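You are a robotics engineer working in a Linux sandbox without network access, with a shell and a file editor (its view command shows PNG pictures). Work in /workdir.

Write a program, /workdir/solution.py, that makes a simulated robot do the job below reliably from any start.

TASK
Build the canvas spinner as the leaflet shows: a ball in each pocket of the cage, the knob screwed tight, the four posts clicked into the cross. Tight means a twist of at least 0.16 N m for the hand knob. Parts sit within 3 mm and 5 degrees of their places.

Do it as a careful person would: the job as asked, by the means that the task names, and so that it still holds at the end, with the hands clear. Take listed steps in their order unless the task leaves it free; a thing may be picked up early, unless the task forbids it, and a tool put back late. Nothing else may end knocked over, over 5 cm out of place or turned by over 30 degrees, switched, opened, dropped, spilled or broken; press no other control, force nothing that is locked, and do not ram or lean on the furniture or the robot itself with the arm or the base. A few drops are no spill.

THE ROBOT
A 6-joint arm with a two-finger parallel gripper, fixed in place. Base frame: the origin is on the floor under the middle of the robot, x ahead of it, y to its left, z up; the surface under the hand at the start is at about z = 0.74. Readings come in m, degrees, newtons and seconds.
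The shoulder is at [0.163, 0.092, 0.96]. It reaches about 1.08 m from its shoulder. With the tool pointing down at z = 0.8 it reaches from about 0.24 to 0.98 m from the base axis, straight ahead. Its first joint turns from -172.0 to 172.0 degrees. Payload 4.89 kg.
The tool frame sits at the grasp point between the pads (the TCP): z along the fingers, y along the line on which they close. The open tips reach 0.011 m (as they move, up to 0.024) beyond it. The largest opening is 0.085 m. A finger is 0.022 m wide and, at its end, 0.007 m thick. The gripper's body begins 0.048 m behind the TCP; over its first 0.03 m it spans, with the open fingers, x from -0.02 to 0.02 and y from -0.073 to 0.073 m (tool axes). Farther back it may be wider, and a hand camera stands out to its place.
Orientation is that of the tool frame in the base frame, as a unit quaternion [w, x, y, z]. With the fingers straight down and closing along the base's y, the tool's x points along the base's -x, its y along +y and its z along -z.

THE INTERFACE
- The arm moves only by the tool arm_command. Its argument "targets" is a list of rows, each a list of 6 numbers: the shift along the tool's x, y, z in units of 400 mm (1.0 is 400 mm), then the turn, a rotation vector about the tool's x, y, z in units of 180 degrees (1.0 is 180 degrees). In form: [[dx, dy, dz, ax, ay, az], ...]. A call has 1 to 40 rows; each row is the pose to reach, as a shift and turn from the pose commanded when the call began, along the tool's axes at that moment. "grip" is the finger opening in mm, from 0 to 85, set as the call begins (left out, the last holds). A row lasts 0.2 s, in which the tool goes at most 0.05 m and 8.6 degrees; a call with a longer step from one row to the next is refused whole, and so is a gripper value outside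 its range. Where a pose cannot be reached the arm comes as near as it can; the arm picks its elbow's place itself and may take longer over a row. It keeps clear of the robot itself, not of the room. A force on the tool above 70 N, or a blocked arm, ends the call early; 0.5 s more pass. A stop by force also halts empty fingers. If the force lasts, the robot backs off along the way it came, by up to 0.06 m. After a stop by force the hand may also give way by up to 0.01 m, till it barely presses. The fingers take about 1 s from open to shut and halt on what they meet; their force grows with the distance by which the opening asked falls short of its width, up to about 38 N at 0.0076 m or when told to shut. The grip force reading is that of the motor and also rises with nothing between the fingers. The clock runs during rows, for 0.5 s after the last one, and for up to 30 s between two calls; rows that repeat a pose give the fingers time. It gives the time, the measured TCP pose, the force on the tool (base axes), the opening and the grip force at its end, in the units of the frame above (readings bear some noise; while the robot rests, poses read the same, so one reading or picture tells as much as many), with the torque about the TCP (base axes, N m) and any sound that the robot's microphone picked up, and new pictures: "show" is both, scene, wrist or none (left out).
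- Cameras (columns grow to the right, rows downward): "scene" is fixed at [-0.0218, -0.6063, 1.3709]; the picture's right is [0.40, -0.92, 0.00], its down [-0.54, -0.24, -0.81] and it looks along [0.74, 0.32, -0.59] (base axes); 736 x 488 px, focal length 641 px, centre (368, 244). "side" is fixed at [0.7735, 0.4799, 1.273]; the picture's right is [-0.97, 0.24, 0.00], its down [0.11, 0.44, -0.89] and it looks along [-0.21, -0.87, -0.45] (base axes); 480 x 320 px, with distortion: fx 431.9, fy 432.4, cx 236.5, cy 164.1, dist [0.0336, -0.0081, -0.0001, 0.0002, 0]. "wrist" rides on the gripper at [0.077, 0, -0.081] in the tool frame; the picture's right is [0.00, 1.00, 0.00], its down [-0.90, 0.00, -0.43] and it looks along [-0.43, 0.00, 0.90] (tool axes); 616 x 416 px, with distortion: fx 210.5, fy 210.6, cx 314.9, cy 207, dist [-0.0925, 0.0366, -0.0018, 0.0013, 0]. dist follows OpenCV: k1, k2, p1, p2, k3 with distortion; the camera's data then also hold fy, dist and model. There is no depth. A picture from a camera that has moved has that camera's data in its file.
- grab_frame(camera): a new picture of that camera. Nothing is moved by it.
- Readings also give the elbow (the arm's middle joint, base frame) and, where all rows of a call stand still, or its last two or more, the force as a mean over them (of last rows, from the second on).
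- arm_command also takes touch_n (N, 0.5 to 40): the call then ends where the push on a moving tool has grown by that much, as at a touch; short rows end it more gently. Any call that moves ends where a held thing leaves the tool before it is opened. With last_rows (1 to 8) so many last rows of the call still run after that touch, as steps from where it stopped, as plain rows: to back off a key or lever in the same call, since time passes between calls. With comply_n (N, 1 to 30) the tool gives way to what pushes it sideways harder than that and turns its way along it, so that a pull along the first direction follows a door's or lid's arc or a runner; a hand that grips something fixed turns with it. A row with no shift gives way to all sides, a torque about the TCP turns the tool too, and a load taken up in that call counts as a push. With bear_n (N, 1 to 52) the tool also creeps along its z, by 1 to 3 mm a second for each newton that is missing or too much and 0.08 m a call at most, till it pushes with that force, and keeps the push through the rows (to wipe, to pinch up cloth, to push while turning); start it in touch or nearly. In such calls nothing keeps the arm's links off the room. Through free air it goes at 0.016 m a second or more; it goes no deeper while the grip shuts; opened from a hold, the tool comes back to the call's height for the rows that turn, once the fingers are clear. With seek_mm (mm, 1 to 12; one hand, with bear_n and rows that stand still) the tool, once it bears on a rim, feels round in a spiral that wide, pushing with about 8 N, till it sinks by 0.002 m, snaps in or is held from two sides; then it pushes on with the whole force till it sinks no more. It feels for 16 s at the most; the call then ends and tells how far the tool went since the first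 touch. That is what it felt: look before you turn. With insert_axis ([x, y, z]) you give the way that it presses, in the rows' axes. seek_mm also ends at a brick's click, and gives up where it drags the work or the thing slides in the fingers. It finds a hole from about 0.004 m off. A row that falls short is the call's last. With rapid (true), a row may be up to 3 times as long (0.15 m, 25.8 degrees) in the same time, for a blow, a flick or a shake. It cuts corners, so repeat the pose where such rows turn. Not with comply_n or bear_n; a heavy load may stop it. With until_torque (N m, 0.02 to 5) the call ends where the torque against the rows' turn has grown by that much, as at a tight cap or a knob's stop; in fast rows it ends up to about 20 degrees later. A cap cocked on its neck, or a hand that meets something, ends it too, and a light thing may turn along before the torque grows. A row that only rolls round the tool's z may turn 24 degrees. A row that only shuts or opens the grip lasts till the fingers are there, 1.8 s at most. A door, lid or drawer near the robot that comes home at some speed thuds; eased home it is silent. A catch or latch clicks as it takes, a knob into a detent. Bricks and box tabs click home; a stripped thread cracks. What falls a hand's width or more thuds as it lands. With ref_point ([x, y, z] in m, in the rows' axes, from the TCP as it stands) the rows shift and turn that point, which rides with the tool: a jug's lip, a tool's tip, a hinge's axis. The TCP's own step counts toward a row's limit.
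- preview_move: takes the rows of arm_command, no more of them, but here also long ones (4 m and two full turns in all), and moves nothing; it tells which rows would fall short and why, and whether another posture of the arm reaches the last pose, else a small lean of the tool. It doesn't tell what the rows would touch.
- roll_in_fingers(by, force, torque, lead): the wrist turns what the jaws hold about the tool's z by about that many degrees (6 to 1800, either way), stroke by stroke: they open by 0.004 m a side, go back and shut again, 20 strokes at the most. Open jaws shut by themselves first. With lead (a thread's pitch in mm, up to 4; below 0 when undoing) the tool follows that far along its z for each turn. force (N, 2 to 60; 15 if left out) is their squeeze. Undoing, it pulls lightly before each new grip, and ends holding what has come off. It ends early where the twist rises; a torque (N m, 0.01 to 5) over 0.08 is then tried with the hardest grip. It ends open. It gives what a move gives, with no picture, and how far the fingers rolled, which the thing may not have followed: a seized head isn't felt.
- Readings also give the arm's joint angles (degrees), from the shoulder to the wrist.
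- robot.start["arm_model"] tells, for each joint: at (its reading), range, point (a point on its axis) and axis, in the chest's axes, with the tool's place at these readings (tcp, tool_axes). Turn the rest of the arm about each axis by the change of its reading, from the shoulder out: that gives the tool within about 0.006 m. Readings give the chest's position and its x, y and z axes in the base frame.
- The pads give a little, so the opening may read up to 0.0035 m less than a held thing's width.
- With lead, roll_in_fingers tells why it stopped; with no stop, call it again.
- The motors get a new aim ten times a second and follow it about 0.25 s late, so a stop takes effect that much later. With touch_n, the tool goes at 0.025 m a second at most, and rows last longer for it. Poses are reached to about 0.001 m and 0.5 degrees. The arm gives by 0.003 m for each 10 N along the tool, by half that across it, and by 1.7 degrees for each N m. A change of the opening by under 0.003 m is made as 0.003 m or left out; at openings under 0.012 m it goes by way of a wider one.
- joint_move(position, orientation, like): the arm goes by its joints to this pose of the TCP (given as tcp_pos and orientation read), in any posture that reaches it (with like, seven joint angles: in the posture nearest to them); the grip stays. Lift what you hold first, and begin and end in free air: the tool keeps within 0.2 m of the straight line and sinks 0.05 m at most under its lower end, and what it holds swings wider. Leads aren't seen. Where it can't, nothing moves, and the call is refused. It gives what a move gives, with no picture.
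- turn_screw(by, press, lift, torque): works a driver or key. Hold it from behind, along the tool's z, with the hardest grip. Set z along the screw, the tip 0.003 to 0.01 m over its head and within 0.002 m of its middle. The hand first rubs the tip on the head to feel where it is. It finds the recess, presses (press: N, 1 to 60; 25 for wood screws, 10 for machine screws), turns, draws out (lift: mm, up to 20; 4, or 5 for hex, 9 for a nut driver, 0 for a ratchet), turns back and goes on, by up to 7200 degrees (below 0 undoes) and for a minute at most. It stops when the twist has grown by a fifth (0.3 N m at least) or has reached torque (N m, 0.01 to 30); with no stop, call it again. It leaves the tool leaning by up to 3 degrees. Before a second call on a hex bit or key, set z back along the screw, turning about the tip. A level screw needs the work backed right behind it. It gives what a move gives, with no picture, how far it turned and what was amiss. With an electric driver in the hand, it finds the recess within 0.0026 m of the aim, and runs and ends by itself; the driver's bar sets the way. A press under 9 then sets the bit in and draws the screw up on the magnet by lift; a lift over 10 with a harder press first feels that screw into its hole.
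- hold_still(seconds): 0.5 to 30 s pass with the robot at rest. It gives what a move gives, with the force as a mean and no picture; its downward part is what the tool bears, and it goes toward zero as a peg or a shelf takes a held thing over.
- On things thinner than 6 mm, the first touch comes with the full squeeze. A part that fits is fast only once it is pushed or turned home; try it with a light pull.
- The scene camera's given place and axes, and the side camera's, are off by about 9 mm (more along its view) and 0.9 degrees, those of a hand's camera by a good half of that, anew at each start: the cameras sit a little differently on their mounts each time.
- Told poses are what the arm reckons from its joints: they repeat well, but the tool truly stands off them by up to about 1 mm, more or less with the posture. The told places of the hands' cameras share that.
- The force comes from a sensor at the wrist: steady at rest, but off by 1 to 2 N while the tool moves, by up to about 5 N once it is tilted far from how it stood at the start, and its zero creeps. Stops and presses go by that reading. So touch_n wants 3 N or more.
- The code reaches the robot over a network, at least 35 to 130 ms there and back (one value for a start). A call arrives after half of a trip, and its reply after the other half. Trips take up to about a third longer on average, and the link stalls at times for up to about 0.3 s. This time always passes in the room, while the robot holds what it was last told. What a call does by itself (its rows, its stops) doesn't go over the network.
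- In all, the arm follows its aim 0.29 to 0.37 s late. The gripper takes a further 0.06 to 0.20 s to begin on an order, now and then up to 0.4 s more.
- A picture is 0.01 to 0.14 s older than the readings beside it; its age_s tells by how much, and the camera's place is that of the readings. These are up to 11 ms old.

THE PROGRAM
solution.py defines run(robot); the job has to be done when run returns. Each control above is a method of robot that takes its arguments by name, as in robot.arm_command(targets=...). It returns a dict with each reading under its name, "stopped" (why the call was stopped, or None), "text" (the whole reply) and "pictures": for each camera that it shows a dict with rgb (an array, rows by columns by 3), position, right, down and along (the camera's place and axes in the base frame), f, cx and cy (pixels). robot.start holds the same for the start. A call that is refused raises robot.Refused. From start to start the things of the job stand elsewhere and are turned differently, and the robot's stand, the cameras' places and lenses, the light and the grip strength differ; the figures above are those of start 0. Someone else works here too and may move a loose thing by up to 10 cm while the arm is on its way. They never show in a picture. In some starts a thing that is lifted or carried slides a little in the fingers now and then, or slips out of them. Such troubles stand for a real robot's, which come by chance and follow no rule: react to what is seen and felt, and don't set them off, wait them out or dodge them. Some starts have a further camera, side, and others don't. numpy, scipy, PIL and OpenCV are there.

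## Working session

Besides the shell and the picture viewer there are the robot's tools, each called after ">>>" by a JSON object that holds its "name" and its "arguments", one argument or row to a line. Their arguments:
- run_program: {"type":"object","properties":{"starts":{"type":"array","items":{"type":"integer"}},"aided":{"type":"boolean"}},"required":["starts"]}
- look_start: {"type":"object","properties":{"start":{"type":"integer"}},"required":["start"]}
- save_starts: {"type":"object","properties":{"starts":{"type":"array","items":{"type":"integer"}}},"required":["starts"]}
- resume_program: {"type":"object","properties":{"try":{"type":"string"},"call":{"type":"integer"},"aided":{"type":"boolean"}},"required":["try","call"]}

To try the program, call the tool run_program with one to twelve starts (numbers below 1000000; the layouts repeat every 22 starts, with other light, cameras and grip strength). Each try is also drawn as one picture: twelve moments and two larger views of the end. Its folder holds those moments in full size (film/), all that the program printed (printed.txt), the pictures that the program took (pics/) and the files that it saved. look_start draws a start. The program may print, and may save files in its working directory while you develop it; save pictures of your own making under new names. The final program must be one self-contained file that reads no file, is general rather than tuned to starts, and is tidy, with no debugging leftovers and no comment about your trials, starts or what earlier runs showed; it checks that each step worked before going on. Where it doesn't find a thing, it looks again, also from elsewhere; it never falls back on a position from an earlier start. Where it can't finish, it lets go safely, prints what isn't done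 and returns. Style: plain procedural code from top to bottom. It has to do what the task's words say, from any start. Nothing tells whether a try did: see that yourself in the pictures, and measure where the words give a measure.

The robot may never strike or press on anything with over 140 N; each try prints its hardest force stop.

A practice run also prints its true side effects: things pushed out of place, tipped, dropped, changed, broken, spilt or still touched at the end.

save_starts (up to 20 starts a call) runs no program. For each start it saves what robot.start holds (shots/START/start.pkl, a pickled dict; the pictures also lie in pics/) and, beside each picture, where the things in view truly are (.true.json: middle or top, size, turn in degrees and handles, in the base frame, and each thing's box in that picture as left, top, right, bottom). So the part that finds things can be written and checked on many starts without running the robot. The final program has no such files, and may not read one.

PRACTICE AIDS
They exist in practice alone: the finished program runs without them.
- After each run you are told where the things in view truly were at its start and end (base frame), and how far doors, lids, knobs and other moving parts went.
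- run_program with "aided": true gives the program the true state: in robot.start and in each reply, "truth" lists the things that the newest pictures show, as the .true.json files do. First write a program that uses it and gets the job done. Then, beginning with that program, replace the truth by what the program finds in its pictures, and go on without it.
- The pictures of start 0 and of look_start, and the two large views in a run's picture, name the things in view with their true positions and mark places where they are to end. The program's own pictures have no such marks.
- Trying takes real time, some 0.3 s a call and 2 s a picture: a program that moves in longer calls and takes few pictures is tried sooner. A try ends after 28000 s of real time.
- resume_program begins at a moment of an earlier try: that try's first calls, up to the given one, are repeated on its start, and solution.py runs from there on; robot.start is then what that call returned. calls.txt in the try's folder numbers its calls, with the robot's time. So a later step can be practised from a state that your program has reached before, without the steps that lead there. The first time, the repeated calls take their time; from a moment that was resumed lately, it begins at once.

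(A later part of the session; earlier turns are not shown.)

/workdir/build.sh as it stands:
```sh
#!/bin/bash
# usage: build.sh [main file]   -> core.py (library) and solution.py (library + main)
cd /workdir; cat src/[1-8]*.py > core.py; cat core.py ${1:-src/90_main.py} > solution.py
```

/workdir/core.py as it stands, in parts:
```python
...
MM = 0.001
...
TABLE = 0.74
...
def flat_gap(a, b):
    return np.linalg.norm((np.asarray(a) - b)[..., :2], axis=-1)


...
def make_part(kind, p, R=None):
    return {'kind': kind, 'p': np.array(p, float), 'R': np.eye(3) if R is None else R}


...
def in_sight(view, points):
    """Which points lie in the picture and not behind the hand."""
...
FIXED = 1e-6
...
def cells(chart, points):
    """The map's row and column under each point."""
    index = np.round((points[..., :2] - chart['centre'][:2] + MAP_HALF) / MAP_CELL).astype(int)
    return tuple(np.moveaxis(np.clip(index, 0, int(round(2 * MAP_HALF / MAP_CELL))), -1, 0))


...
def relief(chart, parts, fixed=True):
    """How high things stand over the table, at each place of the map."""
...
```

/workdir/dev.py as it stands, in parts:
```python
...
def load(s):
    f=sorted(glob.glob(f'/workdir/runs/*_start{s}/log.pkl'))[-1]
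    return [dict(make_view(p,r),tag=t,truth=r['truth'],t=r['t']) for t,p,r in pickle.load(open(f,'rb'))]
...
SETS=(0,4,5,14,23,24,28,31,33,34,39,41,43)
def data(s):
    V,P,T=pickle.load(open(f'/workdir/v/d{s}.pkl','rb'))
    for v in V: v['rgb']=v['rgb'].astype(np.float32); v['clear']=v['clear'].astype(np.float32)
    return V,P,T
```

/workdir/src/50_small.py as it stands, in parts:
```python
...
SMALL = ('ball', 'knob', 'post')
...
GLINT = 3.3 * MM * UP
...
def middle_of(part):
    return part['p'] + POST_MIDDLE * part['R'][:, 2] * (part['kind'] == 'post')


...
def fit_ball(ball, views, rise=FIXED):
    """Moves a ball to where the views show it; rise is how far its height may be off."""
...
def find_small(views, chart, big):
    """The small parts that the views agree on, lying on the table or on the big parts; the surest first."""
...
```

```bash
cd /workdir; cat src/45_relief.py src/50_small.py
```

```text
# ---------------------------------------------------------------- the map of the table

MAP_CELL, MAP_HALF = 2 * MM, 0.7


def stereo_points(a, b):
    """Points of the surfaces that two views from side by side both show."""
    right = unit(b['eye'] - a['eye'])
    down = unit(np.cross(a['axes'][2], right))
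    axes, f, base = np.array([right, down, np.cross(right, down)]), 190.0, np.linalg.norm(b['eye'] - a['eye'])
    columns, rows = np.meshgrid(np.arange(-400, 320), np.arange(-220, 200))
    ways = np.stack([columns / f, rows / f, np.ones(rows.shape)], -1) @ axes
    images, clear = [], []
    for view in a, b:
        pixels = project(view, view['eye'] + ways)
        images.append(np.clip(sample(view['rgb'], pixels) * 160, 0, 255).astype(np.uint8))
        clear.append(sample(clear_pixels(view), pixels) > 0.5)
    matcher = cv2.StereoSGBM_create(0, 80, 5, P1=600, P2=2400, disp12MaxDiff=1, uniquenessRatio=15,
                                    speckleWindowSize=60, speckleRange=1)
    shift = matcher.compute(*images) / 16.0
    smooth = cv2.GaussianBlur(images[0].astype(np.float32), (0, 0), 1.0)
    across, upward = (np.abs(cv2.Sobel(smooth, cv2.CV_32F, *order)).max(-1) for order in ((1, 0), (0, 1)))
    marked = (across > 20) & (cv2.blur(across, (5, 5)) > 0.45 * cv2.blur(upward, (5, 5)))
    other = clear[1][rows + 220, np.clip(columns + 400 - shift.astype(int), 0, 719)]
    keep = clear[0] & other & marked & (shift > 8)
    return a['eye'] + ways[keep] * (f * base / shift[keep])[:, None]


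def disc(radius):
    size = 2 * int(round(radius / MAP_CELL)) + 1
    return cv2.getStructuringElement(cv2.MORPH_ELLIPSE, (size, size))


def cells(chart, points):
    """The map's row and column under each point."""
    index = np.round((points[..., :2] - chart['centre'][:2] + MAP_HALF) / MAP_CELL).astype(int)
    return tuple(np.moveaxis(np.clip(index, 0, int(round(2 * MAP_HALF / MAP_CELL))), -1, 0))


def rim_profile(profile):
    """Closely spaced points on the surface of a turned part."""
    rings = [ring for a, b in zip(profile, profile[1:])
             for ring in np.linspace(a, b, int(np.linalg.norm(b - a) / MM) + 2)]
    return np.vstack([circle(radius, int(2 * np.pi * radius / MM) + 1) + z * UP for radius, z in rings])


def slab(length, width, z):
    x, y = (np.linspace(-size / 2, size / 2, int(size / MM) + 1) for size in (length, width))
    return np.stack(np.meshgrid(x, y, [z]), -1).reshape(-1, 3)


@functools.lru_cache(None)
def surface(kind):
    """Points on a part, in its own frame; all that a look from above would show of it."""
    if kind == 'board':
        return slab(*BOARD)
    points = rim_profile(SOLIDS[kind])
    if kind == 'cross':
        points = np.vstack([points, slab(0.2, 24 * MM, ARM_TOP), slab(24 * MM, 0.2, ARM_TOP)])
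    return points


def relief(chart, parts, fixed=True):
    """How high things stand over the table, at each place of the map."""
    heights = chart['fixed'].copy() if fixed else np.zeros_like(chart['fixed'])
    for part in parts:
        points = points_of(part, surface(part['kind']))
        np.maximum.at(heights, cells(chart, points), points[:, 2] - TABLE)
    return heights


def depth_in(mask):
    """How far each place of the map lies inside the mask."""
    return cv2.distanceTransform(mask.astype(np.uint8), cv2.DIST_L2, 5) * MAP_CELL


def tall_things(chart, pairs, known):
    """Heights of the furniture and of all else that is tall; what lies behind it counts as taller still."""
    clouds = [stereo_points(*pair) for pair in pairs]
    source = np.concatenate([np.full(len(cloud), k) for k, cloud in enumerate(clouds)])
    points = np.vstack(clouds)
    keep = (np.abs(points[:, 2] - TABLE - 0.19) < 0.15) & (flat_gap(points, chart['centre']) > 0.12)
    keep &= ~known[cells(chart, points)] & (cKDTree(points).query(points, k=12)[0][:, -1] < 12 * MM)
    points, source = points[keep], source[keep]
    voxels = tuple(((points - points.min(0, initial=TABLE)) / (15 * MM)).astype(int).T)
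    space = np.zeros([v.max(initial=0) + 1 for v in voxels], bool)
    space[voxels] = True
    cluster = ndimage.label(space, np.ones((3, 3, 3)))[0][voxels]
    counts = np.zeros((cluster.max(initial=0) + 1, len(pairs)))
    np.add.at(counts, (cluster, source), 1)
    points = points[(((counts > 5).sum(1) > 1) | (counts.sum(1) > 250))[cluster]]
    tall = points[points[:, 2] > TABLE + 0.08]
    outward = unit((tall - chart['centre']) * [1, 1, 0])
    points = np.vstack([points] + [tall + step * (outward + UP / 3) for step in np.arange(0, 0.16, 4 * MM)])
    heights = np.zeros(known.shape, np.float32)
    np.maximum.at(heights, cells(chart, points), np.minimum(points[:, 2] - TABLE, 0.28))
    return cv2.morphologyEx(cv2.dilate(heights, disc(4 * MM)), cv2.MORPH_CLOSE, disc(0.02))


def make_chart(pairs, views, centre, parts):
    """Maps the table's top, and the heights of what stands on and around it besides the given parts."""
    places = grid(centre, MAP_HALF, MAP_CELL)
    chart = {'centre': centre.copy(), 'fixed': np.zeros(places.shape[:2], np.float32)}
    known = depth_in(relief(chart, parts) == 0) < 10 * MM
    tall = tall_things(chart, pairs, known)
    grey = [(np.ptp(v['rgb'], axis=-1) < 0.15) & (v['rgb'].min(-1) > 0.55) for v in views]
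    cloth = [(np.ptp(v['rgb'], axis=-1) > 0.3 * v['rgb'].max(-1)) & (colour(v['rgb'], 'red') < 0.15) for v in views]
    shares = mosaic(views, [np.dstack(pair).astype(np.float32) for pair in zip(grey, cloth)], places)[0]
    skirt = np.clip(1.4 * (0.055 - depth_in(tall < 0.085)), 0, 0.04)
    regions = ndimage.label(depth_in((shares[..., 0] > 0.85) & (skirt == 0)) > 5 * MM)[0]
    plain = np.isin(regions, regions[(flat_gap(places, centre) < 0.15) & (regions > 0)])
    plain &= flat_gap(places, centre) < 0.55
    hull = cv2.convexHull(np.argwhere(plain | (depth_in(known) > 0.025))[:, ::-1].astype(np.int32))
    chart['table'] = (cv2.fillConvexPoly(np.zeros(plain.shape, np.uint8), hull, 1) > 0) & (skirt < 0.015)
    soft = depth_in((shares[..., 1] > 0.6) & chart['table'] & ~known)
    soft *= depth_in(soft < 8 * MM) < 0.02
    chart['fixed'] = np.where(soft > 0, np.minimum(soft + 0.01, 0.045), np.maximum(tall, skirt))
    return chart

# ---------------------------------------------------------------- finding the small parts

SMALL = ('ball', 'knob', 'post')
RESTING = {'ball': BALL_RADIUS, 'knob': 7 * MM, 'post': POST_RADIUS}
POST_MIDDLE = 20 * MM
GLINT = 3.3 * MM * UP
LOOSE = np.array([10 * MM, 10 * MM, 6 * MM, 15 * DEG, 15 * DEG, 15 * DEG])


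def middle_of(part):
    return part['p'] + POST_MIDDLE * part['R'][:, 2] * (part['kind'] == 'post')


def lying_post(middle, azimuth):
    axis = heading(azimuth)
    return make_part('post', middle - POST_MIDDLE * axis, np.column_stack([UP, np.cross(axis, UP), axis]))


def ramp(values, none, full):
    return np.clip((values - none) / (full - none), 0, 1)


def likeness(view):
    """How much each pixel looks like a ball (pale, speckled, glinting), the knob (dark grey) and a post (crimson)."""
    if 'likeness' not in view:
        rgb = view['rgb']
        pale, tint = rgb.min(-1), np.ptp(rgb, axis=-1)
        gx, gy = (cv2.Sobel(np.maximum(pale, 0.6), cv2.CV_32F, *order) / 4 for order in ((1, 0), (0, 1)))
        a, b, c, soft_pale, soft_tint = (cv2.GaussianBlur(m, (0, 0), 1.5)
                                         for m in (gx * gx, gx * gy, gy * gy, pale, tint))
        speckle = np.sqrt(np.maximum((a + c) / 2 - np.hypot((a - c) / 2, b), 0))
        around = cv2.medianBlur(np.clip(pale * 128, 0, 255).astype(np.uint8), 31) / 128
        glint = cv2.dilate(pale, np.ones((9, 9))) - around
        ball = (ramp(speckle, 0.02, 0.1) * ramp(soft_tint, 0.33, 0.18) * ramp(soft_pale, 0.5, 0.7)
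                * ramp(glint, 0.06, 0.2))
        knob = ramp(rgb.max(-1), 0.72, 0.56) * ramp(tint, 0.2, 0.1)
        post = ramp(colour(rgb, 'red'), 0.12, 0.27)
        view['likeness'] = np.dstack([ball, knob, post]).astype(np.float32)
    return view['likeness']


def facing(view, centre, size):
    """Offsets that cover a square which faces the camera."""
    way = unit(centre - view['eye'])
    side = unit(np.cross(way, view['axes'][1]))
    return slab(size, size, 0) @ np.array([side, np.cross(way, side), way])


def likeness_at(view, kind, points):
    return sample(likeness(view)[..., SMALL.index(kind)], project(view, points)[None])[0].clip(0, 1)


def ball_ray(view, centre):
    """The ray to the middle of the speckled patch nearest to a place, and how much that is like a ball."""
    offsets = facing(view, centre, 24 * MM)
    window = ramp(np.linalg.norm(offsets, axis=1), 11 * MM, 8 * MM)
    for _ in range(8):
        values = likeness_at(view, 'ball', centre + offsets) * window
        centre = centre + values @ offsets / (values.sum() + 5)
    return unit(centre - view['eye']), values[np.linalg.norm(offsets, axis=1) < 6 * MM].mean()


def fit_ball(ball, views, rise=FIXED):
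    """Moves a ball to where the views show it; rise is how far its height may be off."""
    p, scores = ball['p'] + GLINT, []
    views = [v for v in views if in_sight(v, p + circle(6 * MM, 6)).all()]
    for _ in range(2):
        matrix = np.diag(1 / np.square([0.03, 0.03, rise]))
        vector, scores = matrix @ (ball['p'] + GLINT), []
        for view in views:
            way, score = ball_ray(view, p)
            across = (np.eye(3) - np.outer(way, way)) * (score / (0.004 * np.linalg.norm(p - view['eye']))) ** 2
            matrix, vector = matrix + across, vector + across @ view['eye']
            scores.append(score)
        p = np.linalg.solve(matrix, vector)
    return dict(ball, p=p - GLINT, match=np.mean(scores or [0.0]), count=40 * len(views))


def refit(part, views):
    """A part fitted anew near its last place, at the same height and tilt."""
    if part['kind'] == 'ball':
        return fit_ball(part, views)
    return fit(part, views, LYING)


def best_fit(guesses, views, spread):
    """The fit that matches best, from several first guesses."""
    best = max((fit(guess, views, spread, (5, 3, 2)) for guess in guesses), key=lambda part: part['match'])
    return fit(best, views, spread, (2, 2))


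def fit_small(kind, place, views):
    """A small part at a likely place, given by its foot point; where it doesn't lie flat, as it leans."""
    middle = place + RESTING[kind] * UP
    views = sorted(views, key=lambda v: np.linalg.norm(middle - v['eye']) * (1 + 9 * ~in_sight(v, middle)))[:4]
    turns = np.arange(0, 360, 45) * DEG
    if kind == 'ball':
        flat, free = (fit_ball(make_part(kind, middle), views, rise) for rise in (FIXED, 0.01))
        return flat if abs(free['p'][2] - middle[2]) < 5 * MM else free
    if kind == 'post':
        flat = best_fit([lying_post(middle, azimuth) for azimuth in turns], views, LYING)
        guesses = [flat, lying_post(middle_of(flat), azimuth_of(-flat['R'][:, 2]))]
    else:
        flat = best_fit([make_part(kind, middle)], views, LYING)
        guesses = [make_part(kind, at_height(middle, max(middle[2], TABLE + 15 * MM)), turn(heading(azimuth)))
                   for azimuth in turns]
    if flat['match'] > 0.75:
        return flat
    free = best_fit(guesses, views, LOOSE)
    return free if free['match'] > flat['match'] + 0.1 else flat


def find_small(views, chart, big):
    """The small parts that the views agree on, lying on the table or on the big parts; the surest first."""
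    floor = relief(chart, big)
    box = ndimage.find_objects(chart['table'].astype(int))[0]
    places = grid(chart['centre'], MAP_HALF, MAP_CELL)[box] + floor[box][..., None] * UP
    image, seen = mosaic(views, [likeness(v) for v in views], places + 9 * MM * UP)
    seen &= chart['table'][box]
    found = []
    for k, (kind, size, around) in enumerate(zip(SMALL, (3.5 * MM, 6 * MM, 5 * MM), (0.012, 0.018, 0.02))):
        score = np.subtract(*(cv2.GaussianBlur(image[..., k], (0, 0), s / MAP_CELL) for s in (size, around)))
        peaks = (score >= cv2.dilate(score, disc(8 * MM))) & (score > 0.28) & seen
        for place in places[peaks][np.argsort(-score[peaks])[:12]]:
            part = fit_small(kind, place, views)
            part['sure'] = part['match'] * min(1.0, 0.6 + part['count'] / 200)
            found.append(part)
    kept = []
    for part in sorted(found, key=lambda part: -part['sure']):
        if part['sure'] > 0.3 and all(np.linalg.norm(middle_of(part) - middle_of(k)) > 14 * MM for k in kept):
            kept.append(part)
    return kept
```

```bash
cd /workdir; cat dev.py xlib.py; cat x4.py
```

```text
from core import *
import pickle,glob,json
np.set_printoptions(precision=4,suppress=True,linewidth=200)
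def draw(view,parts,box=None,S=4,gamma=0.8):
    im=(np.clip(view['rgb']/1.5,0,1)**gamma*255).astype(np.uint8)[...,::-1]
    if box is None: x0,y0,x1,y1=0,0,im.shape[1],im.shape[0]
    elif np.isscalar(box):
        c=project(view,parts[0]['p']).astype(int); x0,y0,x1,y1=c[0]-box//2,c[1]-box//2,c[0]+box//2,c[1]+box//2
    else: x0,y0,x1,y1=box
    im=cv2.copyMakeBorder(im,500,500,500,500,cv2.BORDER_CONSTANT)[y0+500:y1+500,x0+500:x1+500]
    im=cv2.resize(im,None,fx=S,fy=S,interpolation=cv2.INTER_CUBIC)
    for p in parts:
        if p['kind']=='ball':
            w=unit(view['eye']-p['p']); a=unit(np.cross(w,[1,0,0])); px=project(view,p['p']+circle(BALL_RADIUS,24)@np.array([a,np.cross(w,a),w]))
        else: px=outline(p,view)[1]
        for u in (px-[x0,y0]+0.5)*S-0.5: cv2.circle(im,(int(u[0]*4),int(u[1]*4)),5,(0,255,0),-1,cv2.LINE_AA,2)
    return im
def sheet(ims,cols,out='/workdir/v/a.png'):
    h=max(i.shape[0] for i in ims);w=max(i.shape[1] for i in ims)
    M=np.zeros(((len(ims)+cols-1)//cols*h,cols*w,3),np.uint8)
    for k,i in enumerate(ims): M[k//cols*h:k//cols*h+i.shape[0],k%cols*w:k%cols*w+i.shape[1]]=i
    cv2.imwrite(out,M)
def lying(c,az):
    a=heading(az); return make_part('post',np.array(c)-a*0.0225,np.column_stack([UP,np.cross(a,UP),a]))
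def load(s):
    f=sorted(glob.glob(f'/workdir/runs/*_start{s}/log.pkl'))[-1]
    return [dict(make_view(p,r),tag=t,truth=r['truth'],t=r['t']) for t,p,r in pickle.load(open(f,'rb'))]
def calibrated(s):
    V=load(s); H=V[:8]
    P=[spots(k,H,V[0]['tool'][0],.5,1)[0] for k in('cage','cross','board')]
    m,P,q=fit_mount(P,H,np.zeros(6),(10,8,6,4,3,2))
    P=spots('foot',H,V[0]['tool'][0],.35,1)+P
    m1,_,q=fit_mount(P[1:],V[:12],m,(4,3,2,2)); m3,_,q=fit_mount(P[1:3],V[:12],m,(4,3,2,2))
    mount,P2,q=fit_mount(P[1:3],V[:16],m,(4,3,2,2)); print(s,((m1-mount)*1000).round(1),((m3-mount)*1000).round(1))
    P=[fit(p,V[8:12],LYING) for p in P]
    for v in V: correct_view(v,mount)
    T=[]
    for v in V:
        for t in v['truth']:
            if t['name'] in('steel ball','canvas post','hand knob') and all(flat_gap(t['centre'],np.array(o['centre']))>.01 for o in T): T.append(t)
    return V,P,T
SETS=(0,4,5,14,23,24,28,31,33,34,39,41,43)
def data(s):
    V,P,T=pickle.load(open(f'/workdir/v/d{s}.pkl','rb'))
    for v in V: v['rgb']=v['rgb'].astype(np.float32); v['clear']=v['clear'].astype(np.float32)
    return V,P,T

import pickle
np.set_printoptions(precision=4,suppress=True,linewidth=200)
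STD={'stopped','text','t','tcp_pos','orientation','wrist_force','mean force','moment','opening','grasp_force','joint angles','elbow',"joints allow a turn about the tool's z of",'chest position','chest axes','truth','pictures'}
def say(bot,tag,*a):
    r=bot['reply']
    print(tag,r['t'],r['tcp_pos'],'F',r.get('mean force') or r['wrist_force'],'M',r['moment'],'op',r['opening'],r['grasp_force'],(r['stopped'] or '')[:200],{k:v for k,v in r.items() if k not in STD} or '',*a)
def tru(bot,name):
    return [t for t in bot['reply']['truth'] if t['name']==name]
def xbot(robot,s=8):
    st=pickle.load(open(f'/workdir/shots/{s}/start.pkl','rb'))
    bot={'robot':robot,'arm':arm_sizes(st),'sounds':[],'mount':np.load(f'/workdir/m{s}.npy')}
    note_reply(bot,robot.start); return bot
SAVED=[]
def keep(v,tag):
    SAVED.append((tag,v)); pickle.dump(SAVED,open('views.pkl','wb')); return v
def both(bot):
    r=command(bot,[(bot['p'],bot['R'])],show='both'); return r
def run(robot):
    st=robot.start
    bot={'robot':robot,'arm':arm_sizes(st),'sounds':[],'mount':np.zeros(6)}; note_reply(bot,st); arm=bot['arm']
    LOG=[]
    def shot(tag):
        r=command(bot,[(bot['p'],bot['R'])],show='wrist'); pic=r['pictures']['wrist']
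        LOG.append((tag,pic,{k:v for k,v in r.items() if k not in('pictures','text')})); return make_view(pic,r)
    v=make_view(st['pictures']['scene'],st)
    mid=np.median([spots(k,[v],np.zeros(3),1.15,1)[0]['p'] for k in('foot','cage','cross','board')],0)
    def rolled(p,roll):
        az=azimuth_of(p-arm['shoulder']); return min((upright(a) for a in np.arange(360)*DEG),key=lambda R:abs(wrap(posture(arm,p,R)['roll']-roll)))
    out=(mid-arm['shoulder'])*[1,1,0]; mid=mid-unit(out)*max(0,np.linalg.norm(out)-.66); W=[]
    for roll in(-135,-45,45,135):
        R=rolled(mid,roll*DEG)
        for s in(-1,1):
            p=at_height(mid,1.16)+R[:,1]*.035*s
            if not travel(bot,p,R): say(bot,'stop')
            W.append(shot('high'))
    foot=spots('foot',W,mid,.35,1)[0]; print('foot',foot['score'])
    V=[]
    for roll in(135,45,-45,-135):
        R=rolled(foot['p'],roll*DEG)
        p=at_height(foot['p'],.98)+R[:,0]*.08
        if not travel(bot,p,R): say(bot,'stop')
        V.append(shot('ring'))
    cross=spots('cross',V,foot['p'],.45,1)[0]
    for roll in(-135,-45,45,135):
        p=at_height(cross['p'],.85)
        if not travel(bot,p,rolled(p,roll*DEG),height=.85): say(bot,'stop')
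        shot('cal')
    T=[]
    for _,_,r in LOG[::-1]:
        for t in r['truth']:
            if t['name'] in('steel ball','canvas post','hand knob') and all(flat_gap(t['centre'],np.array(o['centre']))>.01 for o in T): T.append(t)
    T.sort(key=lambda t:azimuth_of(np.array(t['centre'])-foot['p']))
    for t in T:
        c=np.array(t['centre']); az=azimuth_of(foot['p']-c); out=unit((c-arm['shoulder'])*[1,1,0])
        for lean,d in itertools.product(range(0,40,5),(0,30,-30)):
            R=turn(np.cross(-UP,out)*lean*DEG)@upright(az+d*DEG); p=c-R[:,2]*.105
            if reachable(arm,p,R): break
        if not travel(bot,p,R,height=.87,grip=45): say(bot,'stop')
        shot(t['name'])
    pickle.dump(LOG,open('log.pkl','wb'))
```

```bash
cd /workdir; cat x1.py x2.py x3.py; cat tr.py | head -40
```

```text
def run(robot):
    bot=xbot(robot); print(bot['arm'])
    az=np.radians(-135); R=upright(az)
    foot=make_part('foot',[.461,.403,.74]); cage=make_part('cage',[.2905,.5766,.74],turn(UP*.313)); cross=make_part('cross',[.29,.3726,.74],turn(UP*np.pi/4))
    # hand picture
    eye=robot.start['pictures']['scene']['position']; print(eye)
    p=np.array([0.72,0.3,1.12]); a=azimuth_of(eye-p)
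    Rr=[upright(a+s*np.pi/2) for s in(1,-1)]; Rr=min(Rr,key=lambda R:abs(posture(bot['arm'],p,R)['roll']))
    travel(bot,p,Rr,grip=20); r=both(bot); keep(make_view(r['pictures']['scene'],r),'hand'); print(r['joint angles'],np.degrees(posture(bot['arm'],p,Rr)['roll']))
    travel(bot,at_height(foot['p'],.86),R,grip=45); foot=fit(foot,[keep(look(bot),'foot')],LYING); print(foot['p'],foot['match'])
    travel(bot,at_height(cage['p'],.80),R); cage=fit(cage,[keep(look(bot),'cage')],LYING); print(cage['p'],cage['match'])
    feel(bot,at_height(cage['p'],TABLE+CAGE_PLATE+1.5*MM+finger_reach(.025)),step=.004); say(bot,'down')
    set_grip(bot,0); say(bot,'grip')
    p,Rt=tool_pose(bot['reply']); rel=Rt.T@(cage['p']-p),Rt.T@cage['R']
    travel(bot,at_height(foot['p'],TABLE+STUD_TOP+.005+.031),R,height=.88); v=keep(look(bot),'cage held'); say(bot,'over')
    p,Rt=v['tool']; guess=make_part('cage',p+Rt@rel[0],Rt@rel[1])
    c=fit(guess,[v],np.array([3*MM,3*MM,1*MM,2*DEG,2*DEG,10*DEG])); print('held',guess['p'],c['p'],c['R'][:,2],c['match'],c['count'])
    f2=fit(foot,[v],LYING,(3,2,2)); print('foot again',f2['p'],f2['match'],f2['count'])
    line(bot,bot['p']+(foot['p']-c['p'])*[1,1,0])
    feel(bot,at_height(bot['p'],TABLE+PLATFORM_TOP+.031-.004),step=.002); say(bot,'lower')
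    set_grip(bot,.04); say(bot,'open'); line(bot,at_height(bot['p'],.86)); v=keep(look(bot),'cage on'); print(tru(bot,'ball cage'),tru(bot,'spinner foot'))
    cage=fit(dict(c,p=at_height(foot['p'],TABLE+PLATFORM_TOP)),[v],LYING); print(cage['p'],cage['match'])
    balls=[np.array(t['centre']) for t in robot.start['truth'] if t['name']=='steel ball']
    for k,b in enumerate(balls):
        a=az if k not in (1,2) else np.radians(-100 if k==1 else -180)
        if k==3: a=np.radians(180)
        travel(bot,at_height(b,.80),upright(a),height=.86,grip=32); keep(look(bot),'ball')
        feel(bot,b+UP*(.024-.005),step=.004); say(bot,'down'); set_grip(bot,0); say(bot,'grip')
        pk=points_of(cage,circle(POCKET_CIRCLE,5)[k]); ra=azimuth_of(pk-cage['p'])
        Rr=min([upright(ra),upright(ra+np.pi)],key=lambda R:abs(posture(bot['arm'],pk,R)['roll']))
        travel(bot,at_height(pk,TABLE+PLATFORM_TOP+BALL_RADIUS+.019+.015),Rr,height=.86); keep(look(bot),'ball held')
        feel(bot,bot['p']-UP*.018); say(bot,'set'); set_grip(bot,.028); say(bot,'open'); line(bot,at_height(bot['p'],.86)); v=keep(look(bot),'ball in')
        cage=fit(cage,[v],LYING); print(cage['p'],np.degrees(azimuth_of(cage['R'][:,0])),cage['match'],[t['centre'] for t in tru(bot,'steel ball')][k:k+1],pk)
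    travel(bot,at_height(cross['p'],.81),R,grip=45); cross=fit(cross,[keep(look(bot),'cross')],LYING); print(cross['p'],cross['match'])
    feel(bot,at_height(cross['p'],TABLE+ARM_TOP+1.5*MM+finger_reach(.03)),step=.004); say(bot,'down')
    set_grip(bot,0); say(bot,'grip')
    p,Rt=tool_pose(bot['reply']); rel=Rt.T@(cross['p']-p),Rt.T@cross['R']
    travel(bot,at_height(foot['p'],TABLE+STUD_TOP+.005+.039),R,height=.89); v=keep(look(bot),'cross held'); say(bot,'over')
    p,Rt=v['tool']; guess=make_part('cross',p+Rt@rel[0],Rt@rel[1])
    c=fit(guess,[v],np.array([3*MM,3*MM,1*MM,2*DEG,2*DEG,10*DEG])); print('held',guess['p'],c['p'],c['R'][:,2],c['match'],c['count'])
    line(bot,bot['p']+(cage['p']-c['p'])*[1,1,0])
    feel(bot,at_height(bot['p'],TABLE+PLATFORM_TOP+.019+.039-.004),step=.002); say(bot,'lower')
    set_grip(bot,.045); say(bot,'open'); line(bot,at_height(bot['p'],.88)); v=keep(look(bot),'cross on'); both(bot); print(tru(bot,'spinner cross'),tru(bot,'spinner foot'))
def run(robot):
    bot=xbot(robot)
    az=np.radians(-135); R=upright(az)
    cross=make_part('cross',[.461,.403,.781],turn(UP*np.radians(44)))
    cross=fit(cross,[keep(look(bot),'cross')],LYING); print(cross['p'],cross['match'])
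    foot=fit(make_part('foot',[.461,.403,.74]),[SAVED[-1][1]],LYING); print(foot['p'],foot['match'])
    knob=make_part('knob',[.698,.6366,.747])
    travel(bot,at_height(knob['p'],.80),R,grip=45); knob=fit(knob,[keep(look(bot),'knob')],LYING); print(knob['p'],knob['match'])
    feel(bot,at_height(knob['p'],TABLE+3*MM+finger_reach(.03)),step=.004); say(bot,'down')
    set_grip(bot,0); say(bot,'grip')
    p,Rt=tool_pose(bot['reply']); rel=Rt.T@(knob['p']-p),Rt.T@knob['R']
    travel(bot,at_height(foot['p'],TABLE+STUD_TOP+.005+.0265),R,height=.89); v=keep(look(bot),'knob held'); say(bot,'over')
    p,Rt=v['tool']; guess=make_part('knob',p+Rt@rel[0],Rt@rel[1])
    c=fit(guess,[v],np.array([3*MM,3*MM,.3*MM,.1*DEG,.1*DEG,FIXED])); print('held',guess['p'],c['p'],c['R'][:,2],c['match'],c['count'])
    line(bot,bot['p']+(foot['p']-c['p'])*[1,1,0]); say(bot,'aligned')
    feel(bot,bot['p']-UP*.02,step=.001); say(bot,'lower'); keep(look(bot),'knob on'); print(tru(bot,'hand knob'))
    for k in range(4):
        note_reply(bot,robot.roll_in_fingers(by=720,force=15,torque=0.2,lead=1.0)); say(bot,'roll'); print(bot['reply']['text'][:300]); keep(look(bot),'rolled'); print(tru(bot,'hand knob'),tru(bot,'spinner foot')[0]['yaw'],tru(bot,'spinner cross')[0]['yaw'])
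def lying(c,az):
    a=heading(az); return make_part('post',np.array(c)-a*0.0225,np.column_stack([UP,np.cross(a,UP),a]))
def run(robot):
    bot=xbot(robot); th=32*DEG
    line(bot,at_height(bot['p'],.88)); travel(bot,np.array([.461,.403,.88]),upright(np.radians(-135)),grip=30)
    cross=make_part('cross',[.461,.403,.781],turn(UP*np.radians(43)))
    cross=fit(cross,[keep(look(bot),'cross')],LYING); print(cross['p'],cross['match'])
    post=lying([.423,.62,.749],176*DEG)
    travel(bot,np.array([.423,.62,.80]),upright(176*DEG)); post=fit(post,[keep(look(bot),'post')],LYING); print(post['p'],post['R'][:,2],post['match'])
    a=post['R'][:,2]; x=np.cos(th)*a-np.sin(th)*UP; z=-np.cos(th)*UP-np.sin(th)*a; R=np.column_stack([x,np.cross(z,x),z])
    p=post['p']+a*.0295-UP*.0075-x*.011-z*finger_reach(.018)
    travel(bot,p+UP*.03,R,height=.82); keep(look(bot),'pre'); feel(bot,p,step=.003); say(bot,'down'); set_grip(bot,0); say(bot,'grip')
    p,Rt=tool_pose(bot['reply']); rel=Rt.T@(post['p']-p),Rt.T@post['R']
    keep(look(bot),'gripped')
    best=None
    for k in range(4):
        aa=azimuth_of(cross['R'][:,0])+k*np.pi/2; hole=cross['p']+heading(aa)*HOLE_CIRCLE+UP*ARM_TOP
        for off in np.radians([0,30,-30,60,-60,90,-90]):
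            u=heading(aa+off); Rp=np.column_stack([u,np.cross(UP,u),UP]); Ri=Rp@rel[1].T; pi=hole+UP*.006-Ri@rel[0]; J=posture(bot['arm'],pi,Ri)
            if reachable(bot['arm'],pi,Ri):
                print(k,round(off/DEG),'z1 %.3f span %.2f bend %.0f roll %.0f'%(J['joints'][1][2],J['span'],J['bend']/DEG,J['roll']/DEG))
                if k==3 and abs(off+60*DEG)<.01: best=(pi,Ri,hole)
    pi,Ri,hole=best
    print(travel(bot,pi+UP*.004,Ri,height=.92)); v=keep(look(bot),'over'); say(bot,'over',bot['reply']['joint angles'])
    c2=fit(cross,[v],LYING,(3,2,2)); print(c2['p'],c2['match'],c2['count']); h2=min(points_of(c2,circle(HOLE_CIRCLE,4)+UP*ARM_TOP),key=lambda h:flat_gap(h,hole)); print('hole',hole,h2)
    p,Rt=v['tool']; guess=make_part('post',p+Rt@rel[0],Rt@rel[1])
    c=fit(guess,[v],np.array([1*MM,1*MM,1*MM,.2*DEG,2*DEG,.2*DEG]),frame=Rt); print('held',guess['p'],c['p'],c['R'][:,2],c['match'],c['count'],tru(bot,'canvas post'))
    line(bot,bot['p']+(h2-c['p'])*[1,1,0]); say(bot,'aligned')
    feel(bot,bot['p']-UP*.022,step=.001,force=3); say(bot,'lower'); p,Rt=tool_pose(bot['reply']); print('peg end',p+Rt@rel[0]); keep(look(bot),'in'); both(bot)
    for k in range(7):
        line(bot,bot['p']-UP*.0015,rest=2); say(bot,'push'); p,Rt=tool_pose(bot['reply']); print('peg end',p+Rt@rel[0])
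        if abs(bot['reply']['mean force'][2])>25: break
    keep(look(bot),'pushed'); both(bot); print(tru(bot,'canvas post'),tru(bot,'spinner foot'),tru(bot,'spinner cross'))
import json,pickle,numpy as np,glob
def truth(s):
    out=[]
    for c in ['scene','wrist','side']:
        try: T=json.load(open(f'shots/{s}/pics/000_{c}.true.json'))['things']
        except Exception: continue
        for t in T:
            if not any(o['name']==t['name'] and o['centre']==t['centre'] for o in out): out.append(t)
    return out
if __name__=='__main__':
  for s in range(22):
    d=pickle.load(open(f'shots/{s}/start.pkl','rb'))
    print('---',s,d['tcp_pos'],d['orientation'],d['joint angles'],list(d['pictures']),d['chest position'],d['pictures']['scene']['position'],d['pictures']['scene']['f'],d['pictures']['wrist']['f'],d['pictures']['wrist']['rgb'].shape,d['pictures']['scene']['rgb'].shape)
    for t in sorted(truth(s),key=lambda t:t['name']):
        print('   %-14s'%t['name'],t['centre'],t['size'],t['yaw'],t['tilt'],t['foot_top_z'],'r=%.2f'%np.hypot(*t['centre'][:2]))
```

View /workdir/start0/pics/000_scene.png

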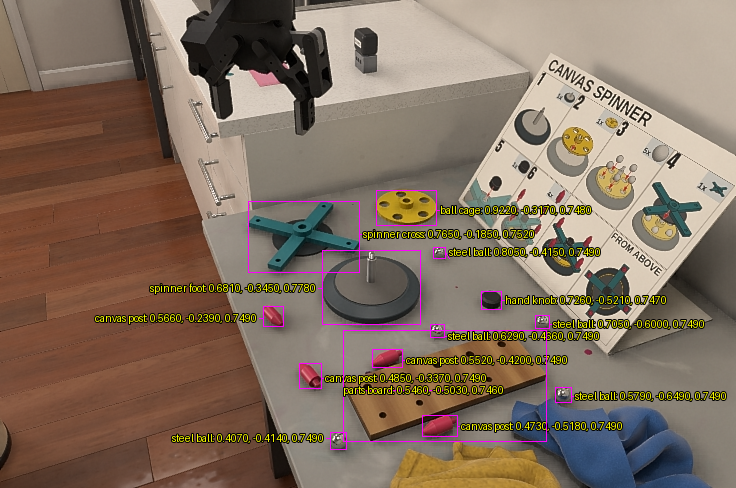

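```bash
cd /workdir; python - <<'E'
import re
s=open('src/50_small.py').read()
s=s.replace("""    return dict(ball, p=p - GLINT, match=np.mean(scores or [0.0]), count=40 * len(views))
""","""    nearness = np.array([np.linalg.norm(p - view['eye']) ** -4 for view in views])
    return dict(ball, p=p - GLINT, match=nearness @ scores / (nearness.sum() + 0.7 ** -4), count=40 * len(views))
""")
s=s.replace("""        flat, free = (fit_ball(make_part(kind, middle), views, rise) for rise in (FIXED, 0.01))
        return flat if abs(free['p'][2] - middle[2]) < 5 * MM else free
""","""        flat, free = (fit_ball(make_part(kind, middle), views, rise) for rise in (FIXED, 0.01))
        if abs(free['p'][2] - middle[2]) < 5 * MM:
            return flat
        return dict(free, match=free['match'] * 0.7 * (TABLE + 4 * MM < free['p'][2] < TABLE + 0.045))
""")
open('src/50_small.py','w').write(s)
E
./build.sh; cat > t1.py <<'E'
from dev import *
for s in SETS:
    V,P,T=data(s); ch=pickle.load(open(f'v/c{s}.pkl','rb'))
    for name,views in(('all',V[8:12]+V[0:8:2]),('ring',V[8:12])):
        F=find_small(views,ch,P); o=[]
        for k,n in zip(SMALL,('steel ball','hand knob','canvas post')):
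            tr=[np.array(t['centre']) for t in T if t['name']==n]
            o.append(k+' '+' '.join('%.2f%s'%(f['sure'],'' if min(flat_gap(middle_of(f),c) for c in tr)<.008 else '!') for f in F if f['kind']==k))
        print(s,name,' | '.join(o))
E
time python t1.py
```

```text
0 all ball 0.98 0.97 0.94 0.93 0.83 0.50! 0.34! | knob 0.88 0.47! 0.40! 0.39! 0.34! 0.33! 0.33! 0.33! 0.33! 0.32! 0.31! 0.31! | post 0.71 0.70 0.69 0.65
0 ring ball 0.98 0.97 0.94 0.94 0.92 0.49! 0.49! | knob 0.88 0.42! 0.41! 0.39! 0.38! 0.34! 0.34! 0.33! 0.33! 0.31! | post 0.71 0.70 0.70 0.60
4 all ball 0.98 0.98 0.98 0.98 0.97 | knob 0.87 0.53! 0.43! 0.43! 0.42! 0.40! 0.40! 0.37! 0.37! 0.36! | post 0.72 0.71 0.70 0.70
4 ring ball 0.98 0.98 0.98 0.98 0.97 | knob 0.81 0.52! 0.48! 0.46! 0.42! 0.39! 0.36! 0.35! 0.34! 0.33! | post 0.78 0.74 0.72 0.70
5 all ball 0.98 0.98 0.98 0.98 0.97 0.48! 0.47! 0.39! 0.34! 0.31! | knob 0.97 0.53! 0.50! 0.45! 0.40! 0.39! 0.34! 0.30! | post 0.80 0.79 0.77 0.73
5 ring ball 0.98 0.98 0.98 0.98 0.96 | knob 0.97 0.48! 0.41! 0.40! 0.39! 0.37! 0.36! 0.35! 0.33! | post 0.79 0.77 0.74 0.74
14 all ball 0.97 0.94 0.92 0.71 0.65 0.34! 0.33! 0.31! | knob 0.96 0.59! 0.50! 0.44! 0.42! 0.38! 0.37! 0.37! 0.37! 0.36! 0.33! | post 0.83 0.80 0.78 0.73
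14 ring ball 0.97 0.93 0.90 0.71 0.65 | knob 0.96 0.55! 0.50! 0.47! 0.45! 0.40! 0.38! 0.38! 0.37! 0.32! 0.32! | post 0.88 0.80 0.78 0.73
23 all ball 0.97 0.96 0.92 0.89 0.79 0.57! | knob 0.95 0.46! 0.45! 0.44! 0.44! 0.38! 0.36! 0.35! 0.34! 0.34! | post 0.78 0.74 0.72 0.71
23 ring ball 0.97 0.97 0.96 0.89 0.71 0.37! | knob 0.95 0.46! 0.45! 0.40! 0.38! 0.37! 0.36! 0.34! 0.31! 0.31! 0.30! | post 0.78 0.77 0.76 0.73
24 all ball 0.98 0.97 0.97 0.94 0.94 0.72! 0.42! 0.40! 0.37! 0.33! | knob 0.93 0.47! 0.44! 0.39! 0.39! 0.34! 0.34! 0.33! 0.33! 0.32! | post 0.83 0.79 0.76 0.73 0.34!
24 ring ball 0.98 0.97 0.97 0.91 0.71 0.37! | knob 0.93 0.47! 0.44! 0.42! 0.41! 0.40! 0.39! 0.36! 0.35! 0.32! | post 0.79 0.78 0.76 0.73
28 all ball 0.98 0.98 0.96 0.96 0.95 0.47! 0.45! | knob 0.93 0.48! 0.47! 0.46! 0.43! 0.43! 0.36! 0.35! 0.34! 0.31! | post 0.71 0.70 0.64 0.56
28 ring ball 0.98 0.98 0.97 0.96 0.95 0.45! 0.35! | knob 0.92 0.52! 0.46! 0.43! 0.42! 0.35! 0.35! 0.35! 0.34! 0.32! | post 0.75 0.70 0.66 0.57
31 all ball 0.98 0.97 0.97 0.86 0.70 0.46! | knob 0.93 0.45! 0.42! 0.42! 0.42! 0.33! | post 0.78 0.77 0.75 0.70
31 ring ball 0.98 0.97 0.97 0.86 0.69 | knob 0.93 0.48! 0.44! 0.43! 0.42! 0.39! 0.33! 0.31! | post 0.77 0.75 0.74 0.70 0.36!
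33 all ball 0.98 0.98 0.93 0.93 0.92 0.40! 0.37! 0.31! | knob 0.94 0.50! 0.46! 0.45! 0.43! 0.41! 0.40! 0.37! 0.37! 0.35! 0.33! | post 0.81 0.76 0.75 0.71
33 ring ball 0.98 0.97 0.91 0.91 0.71 | knob 0.94 0.49! 0.46! 0.42! 0.38! 0.38! 0.37! 0.36! 0.35! 0.35! 0.32! 0.30! | post 0.81 0.79 0.76 0.72
34 all ball 0.98 0.97 0.94 0.94 0.92 0.43! 0.31! | knob 0.94 0.50! 0.45! 0.43! 0.41! 0.41! 0.39! 0.37! 0.37! 0.36! 0.36! | post 0.81 0.77 0.69 0.68
34 ring ball 0.98 0.97 0.94 0.94 0.92 0.41! 0.31! | knob 0.94 0.44! 0.43! 0.42! 0.42! 0.41! 0.39! 0.38! 0.38! 0.36! | post 0.74 0.70 0.69 0.68
39 all ball 0.96 0.94 0.91 0.89 0.88 0.35! | knob 0.86 0.52! 0.48! 0.43! 0.40! 0.39! 0.37! 0.36! 0.32! | post 0.73 0.72 0.70 0.70
39 ring ball 0.96 0.93 0.92 0.89 0.69 | knob 0.88 0.45! 0.42! 0.40! 0.40! 0.38! 0.34! | post 0.71 0.68 0.67 0.58
41 all ball 0.96 0.96 0.94 0.90 0.78 0.31! | knob 0.95 0.50! 0.40! 0.38! 0.38! 0.38! 0.38! 0.35! 0.35! 0.31! 0.30! | post 0.78 0.77 0.74 0.70
41 ring ball 0.96 0.96 0.94 0.90 0.71 | knob 0.87 0.49! 0.45! 0.45! 0.41! 0.40! 0.37! 0.36! 0.36! 0.35! | post 0.77 0.74 0.70 0.68
43 all ball 0.98 0.98 0.98 0.98 0.98 0.41! | knob 0.89 0.56! 0.52! 0.46! 0.44! 0.44! 0.42! 0.41! | post 0.82 0.80 0.78 0.74
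43 ring ball 0.98 0.98 0.98 0.98 0.97 | knob 0.89 0.51! 0.48! 0.46! 0.43! 0.42! 0.39! 0.36! 0.35! 0.33! 0.32! | post 0.82 0.80 0.80 0.78
real	1m25.244s
user	1m24.989s
sys	0m0.636s
```

```bash
cd /workdir; cat > t1.py <<'E'
from dev import *
import core
for s in SETS:
    V,P,T=data(s); ch=pickle.load(open(f'v/c{s}.pkl','rb'))
    core.SMALL=('ball',)
    F=find_small(V[8:12],ch,P)
    for t in T:
        if t['name']!='steel ball': continue
        c=np.array(t['centre']); f=min(F,key=lambda f:flat_gap(f['p'],c))
        if f['sure']<.8 or np.abs(f['p']-c).max()>.0025: print(s,c,((f['p']-c)*1000).round(1),round(f['sure'],2),'d',flat_gap(c,P[0]['p']).round(2),[int(in_sight(v,c)) for v in V[8:12]], relief(ch,P)[cells(ch,c)])
E
time python t1.py
```

```text
14 [0.153 0.547 0.749] [ 0.4 -1.6  0.5] 0.65 d 0.14 [1, 1, 1, 1] 0.0
14 [0.138 0.621 0.749] [ 1.4 -0.7  0.5] 0.71 d 0.13 [1, 1, 1, 1] 0.0
23 [0.39  0.759 0.749] [ 0.3 -1.8  0.5] 0.71 d 0.34 [0, 0, 1, 1] 0.0
24 [0.356 0.625 0.749] [-0.4  0.   0.5] 0.71 d 0.35 [1, 0, 0, 0] 0.0
28 [0.064 0.92  0.749] [ 2.7 -0.5  0.5] 0.95 d 0.22 [1, 1, 0, 1] 0.0
31 [0.804 0.318 0.749] [ 2.  -0.3  0.5] 0.69 d 0.31 [0, 0, 1, 0] 0.0
33 [0.421 0.704 0.749] [-1.  -1.   0.5] 0.71 d 0.3 [1, 0, 1, 0] 0.0
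34 [0.109 0.734 0.76 ] [-1.2  0.6  2.5] 0.98 d 0.12 [1, 1, 1, 1] 0.013011076
39 [0.356 0.697 0.749] [-0.7 -2.5  0.5] 0.92 d 0.21 [1, 1, 1, 1] 0.0
39 [0.167 0.91  0.749] [ 0.2 -1.6  0.5] 0.69 d 0.22 [0, 0, 0, 1] 0.0
41 [ 0.696 -0.229  0.749] [-1.7 -2.7  0.5] 0.71 d 0.3 [0, 0, 1, 1] 0.0
real	0m6.862s
user	0m6.865s
sys	0m0.382s
```

```bash
cd /workdir; ls runs; cut -c1-260 runs/007_start8/printed.txt | tail -32; cut -c1-420 runs/006_start8/printed.txt | tail -16; ls runs/005_start8 runs/006_start8
```

```text
003_start8
004_start8
005_start8
006_start8
007_start8
009_start0
009_start4
010_start0
010_start14
010_start4
010_start5
011_start23
011_start24
011_start28
011_start31
011_start33
011_start34
011_start39
011_start41
011_start43
2 90 z1 1.033 span 0.44 bend 48 roll 34
2 -90 z1 0.994 span 0.43 bend 146 roll -68
3 0 z1 1.034 span 0.56 bend 49 roll 33
3 30 z1 1.044 span 0.66 bend 66 roll 16
3 -30 z1 1.000 span 0.42 bend 35 roll 63
3 60 z1 1.047 span 0.72 bend 84 roll 4
3 -60 z1 0.924 span 0.30 bend 35 roll 117
3 90 z1 1.046 span 0.73 bend 102 roll -8
3 -90 z1 0.883 span 0.27 bend 62 roll 160
True
over 366.5 [0.5138, 0.3216, 0.8375] F [2.15, 2.83, 3.03] M [-0.56, 0.36, 0.25] op 0.018 38.8   [-1.3, 33.7, 0.0, 136.9, 193.2, 35.1, 117.1]
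[0.4612 0.4015 0.781 ] 0.7168141592920354 113
hole [0.5197 0.3397 0.795 ] [0.5202 0.339  0.795 ]
held [0.5196 0.3397 0.8045] [0.519  0.3393 0.8043] [0.0009 0.0005 1.    ] 0.7333333333333333 45 [{'name': 'canvas post', 'centre': [0.673, 0.277, 0.749], 'size': [0.018, 0.018, 0.045], 'yaw': 47.0, 'tilt': 90, 'foot_top_z': [0.74, 0.758]}, {'name': 'canvas pos
aligned 367.7 [0.5146, 0.321, 0.8374] F [2.3, 2.6, 3.1] M [-0.58, 0.37, 0.25] op 0.018 38.2  
lower 372.9 [0.5144, 0.321, 0.8191] F [1.8, 2.0, 5.0] M [-0.39, 0.29, 0.19] op 0.018 38.9 stopped in row 23: the force on the tool changed by as much as was asked; the commanded pose now lies on the row's line, as far along as the tool got {'stopped in row 23'
peg end [0.5203 0.3392 0.7862]
push 376.2 [0.5143, 0.3209, 0.8185] F [1.84, 2.77, 6.87] M [-0.41, 0.31, 0.21] op 0.018 38.6  
peg end [0.5202 0.3391 0.7856]
push 377.5 [0.5143, 0.3207, 0.8182] F [1.82, 2.9, 10.82] M [-0.35, 0.28, 0.19] op 0.018 38.6  
peg end [0.5203 0.3391 0.7854]
push 378.8 [0.5143, 0.3206, 0.8181] F [1.61, 3.09, 13.77] M [-0.29, 0.31, 0.23] op 0.018 38.7  
peg end [0.5202 0.3391 0.7853]
push 380.2 [0.5145, 0.3205, 0.8177] F [1.45, 3.3, 16.5] M [-0.26, 0.29, 0.19] op 0.018 39.1  
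peg end [0.5204 0.3391 0.785 ]
push 381.5 [0.5146, 0.3205, 0.8174] F [1.58, 3.09, 21.44] M [-0.13, 0.29, 0.26] op 0.018 38.8  
peg end [0.5207 0.3392 0.7848]
push 382.8 [0.5145, 0.3204, 0.8172] F [1.27, 3.52, 24.38] M [-0.1, 0.26, 0.24] op 0.018 38.5  
peg end [0.5206 0.3392 0.7847]
push 384.1 [0.5145, 0.3205, 0.8165] F [1.6, 3.05, 27.89] M [-0.08, 0.45, 0.23] op 0.018 39.1  {'heard': 'snap'}
peg end [0.5204 0.3393 0.7839]
[{'name': 'canvas post', 'centre': [0.673, 0.277, 0.749], 'size': [0.018, 0.018, 0.045], 'yaw': 47.0, 'tilt': 90, 'foot_top_z': [0.74, 0.758]}, {'name': 'canvas post', 'centre': [0.549, 0.621, 0.749], 'size': [0.018, 0.018, 0.045], 'yaw': 144.0, 'tilt': 90, 'f
elbow: [0.2009, 0.0929, 1.3499]

[{'name': 'hand knob', 'centre': [0.461, 0.403, 0.813], 'size': [0.03, 0.03, 0.014], 'yaw': -14.0, 'tilt': 0, 'foot_top_z': [0.806, 0.82]}] 5.0 43.0
roll 340.5 [0.4607, 0.4026, 0.8347] F [0.5, 0.79, -0.66] M [-0.07, 0.11, 0.01] op 0.0439 0.0 the twist at the wrist rose to the torque asked for {'fingers rolled': 0.0, 'strokes': 2}
t: 340.5
tcp_pos: [0.4607, 0.4026, 0.8347]
orientation: [-0.005, 0.578, 0.816, 0.008]
wrist_force: [0.8, 0.7, -0.8]
mean force: [0.5, 0.79, -0.66]
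moment: [-0.07, 0.11, 0.01]
opening: 0.0439
grasp_force: 0.0
joint angles: [31.1, 23.4, 0.0, 111.0, 135.0, 89.1, 101.7]
elbow: [0.2009, 0.0929, 1.3499]
c
[{'name': 'hand knob', 'centre': [0.461, 0.403, 0.813], 'size': [0.03, 0.03, 0.014], 'yaw': -13.0, 'tilt': 0, 'foot_top_z': [0.806, 0.82]}] 5.0 43.0
runs/005_start8:
calls.txt
film
film.png
pics
printed.txt
solution.py
views.pkl

runs/006_start8:
calls.txt
film
film.png
pics
printed.txt
solution.py
views.pkl
```

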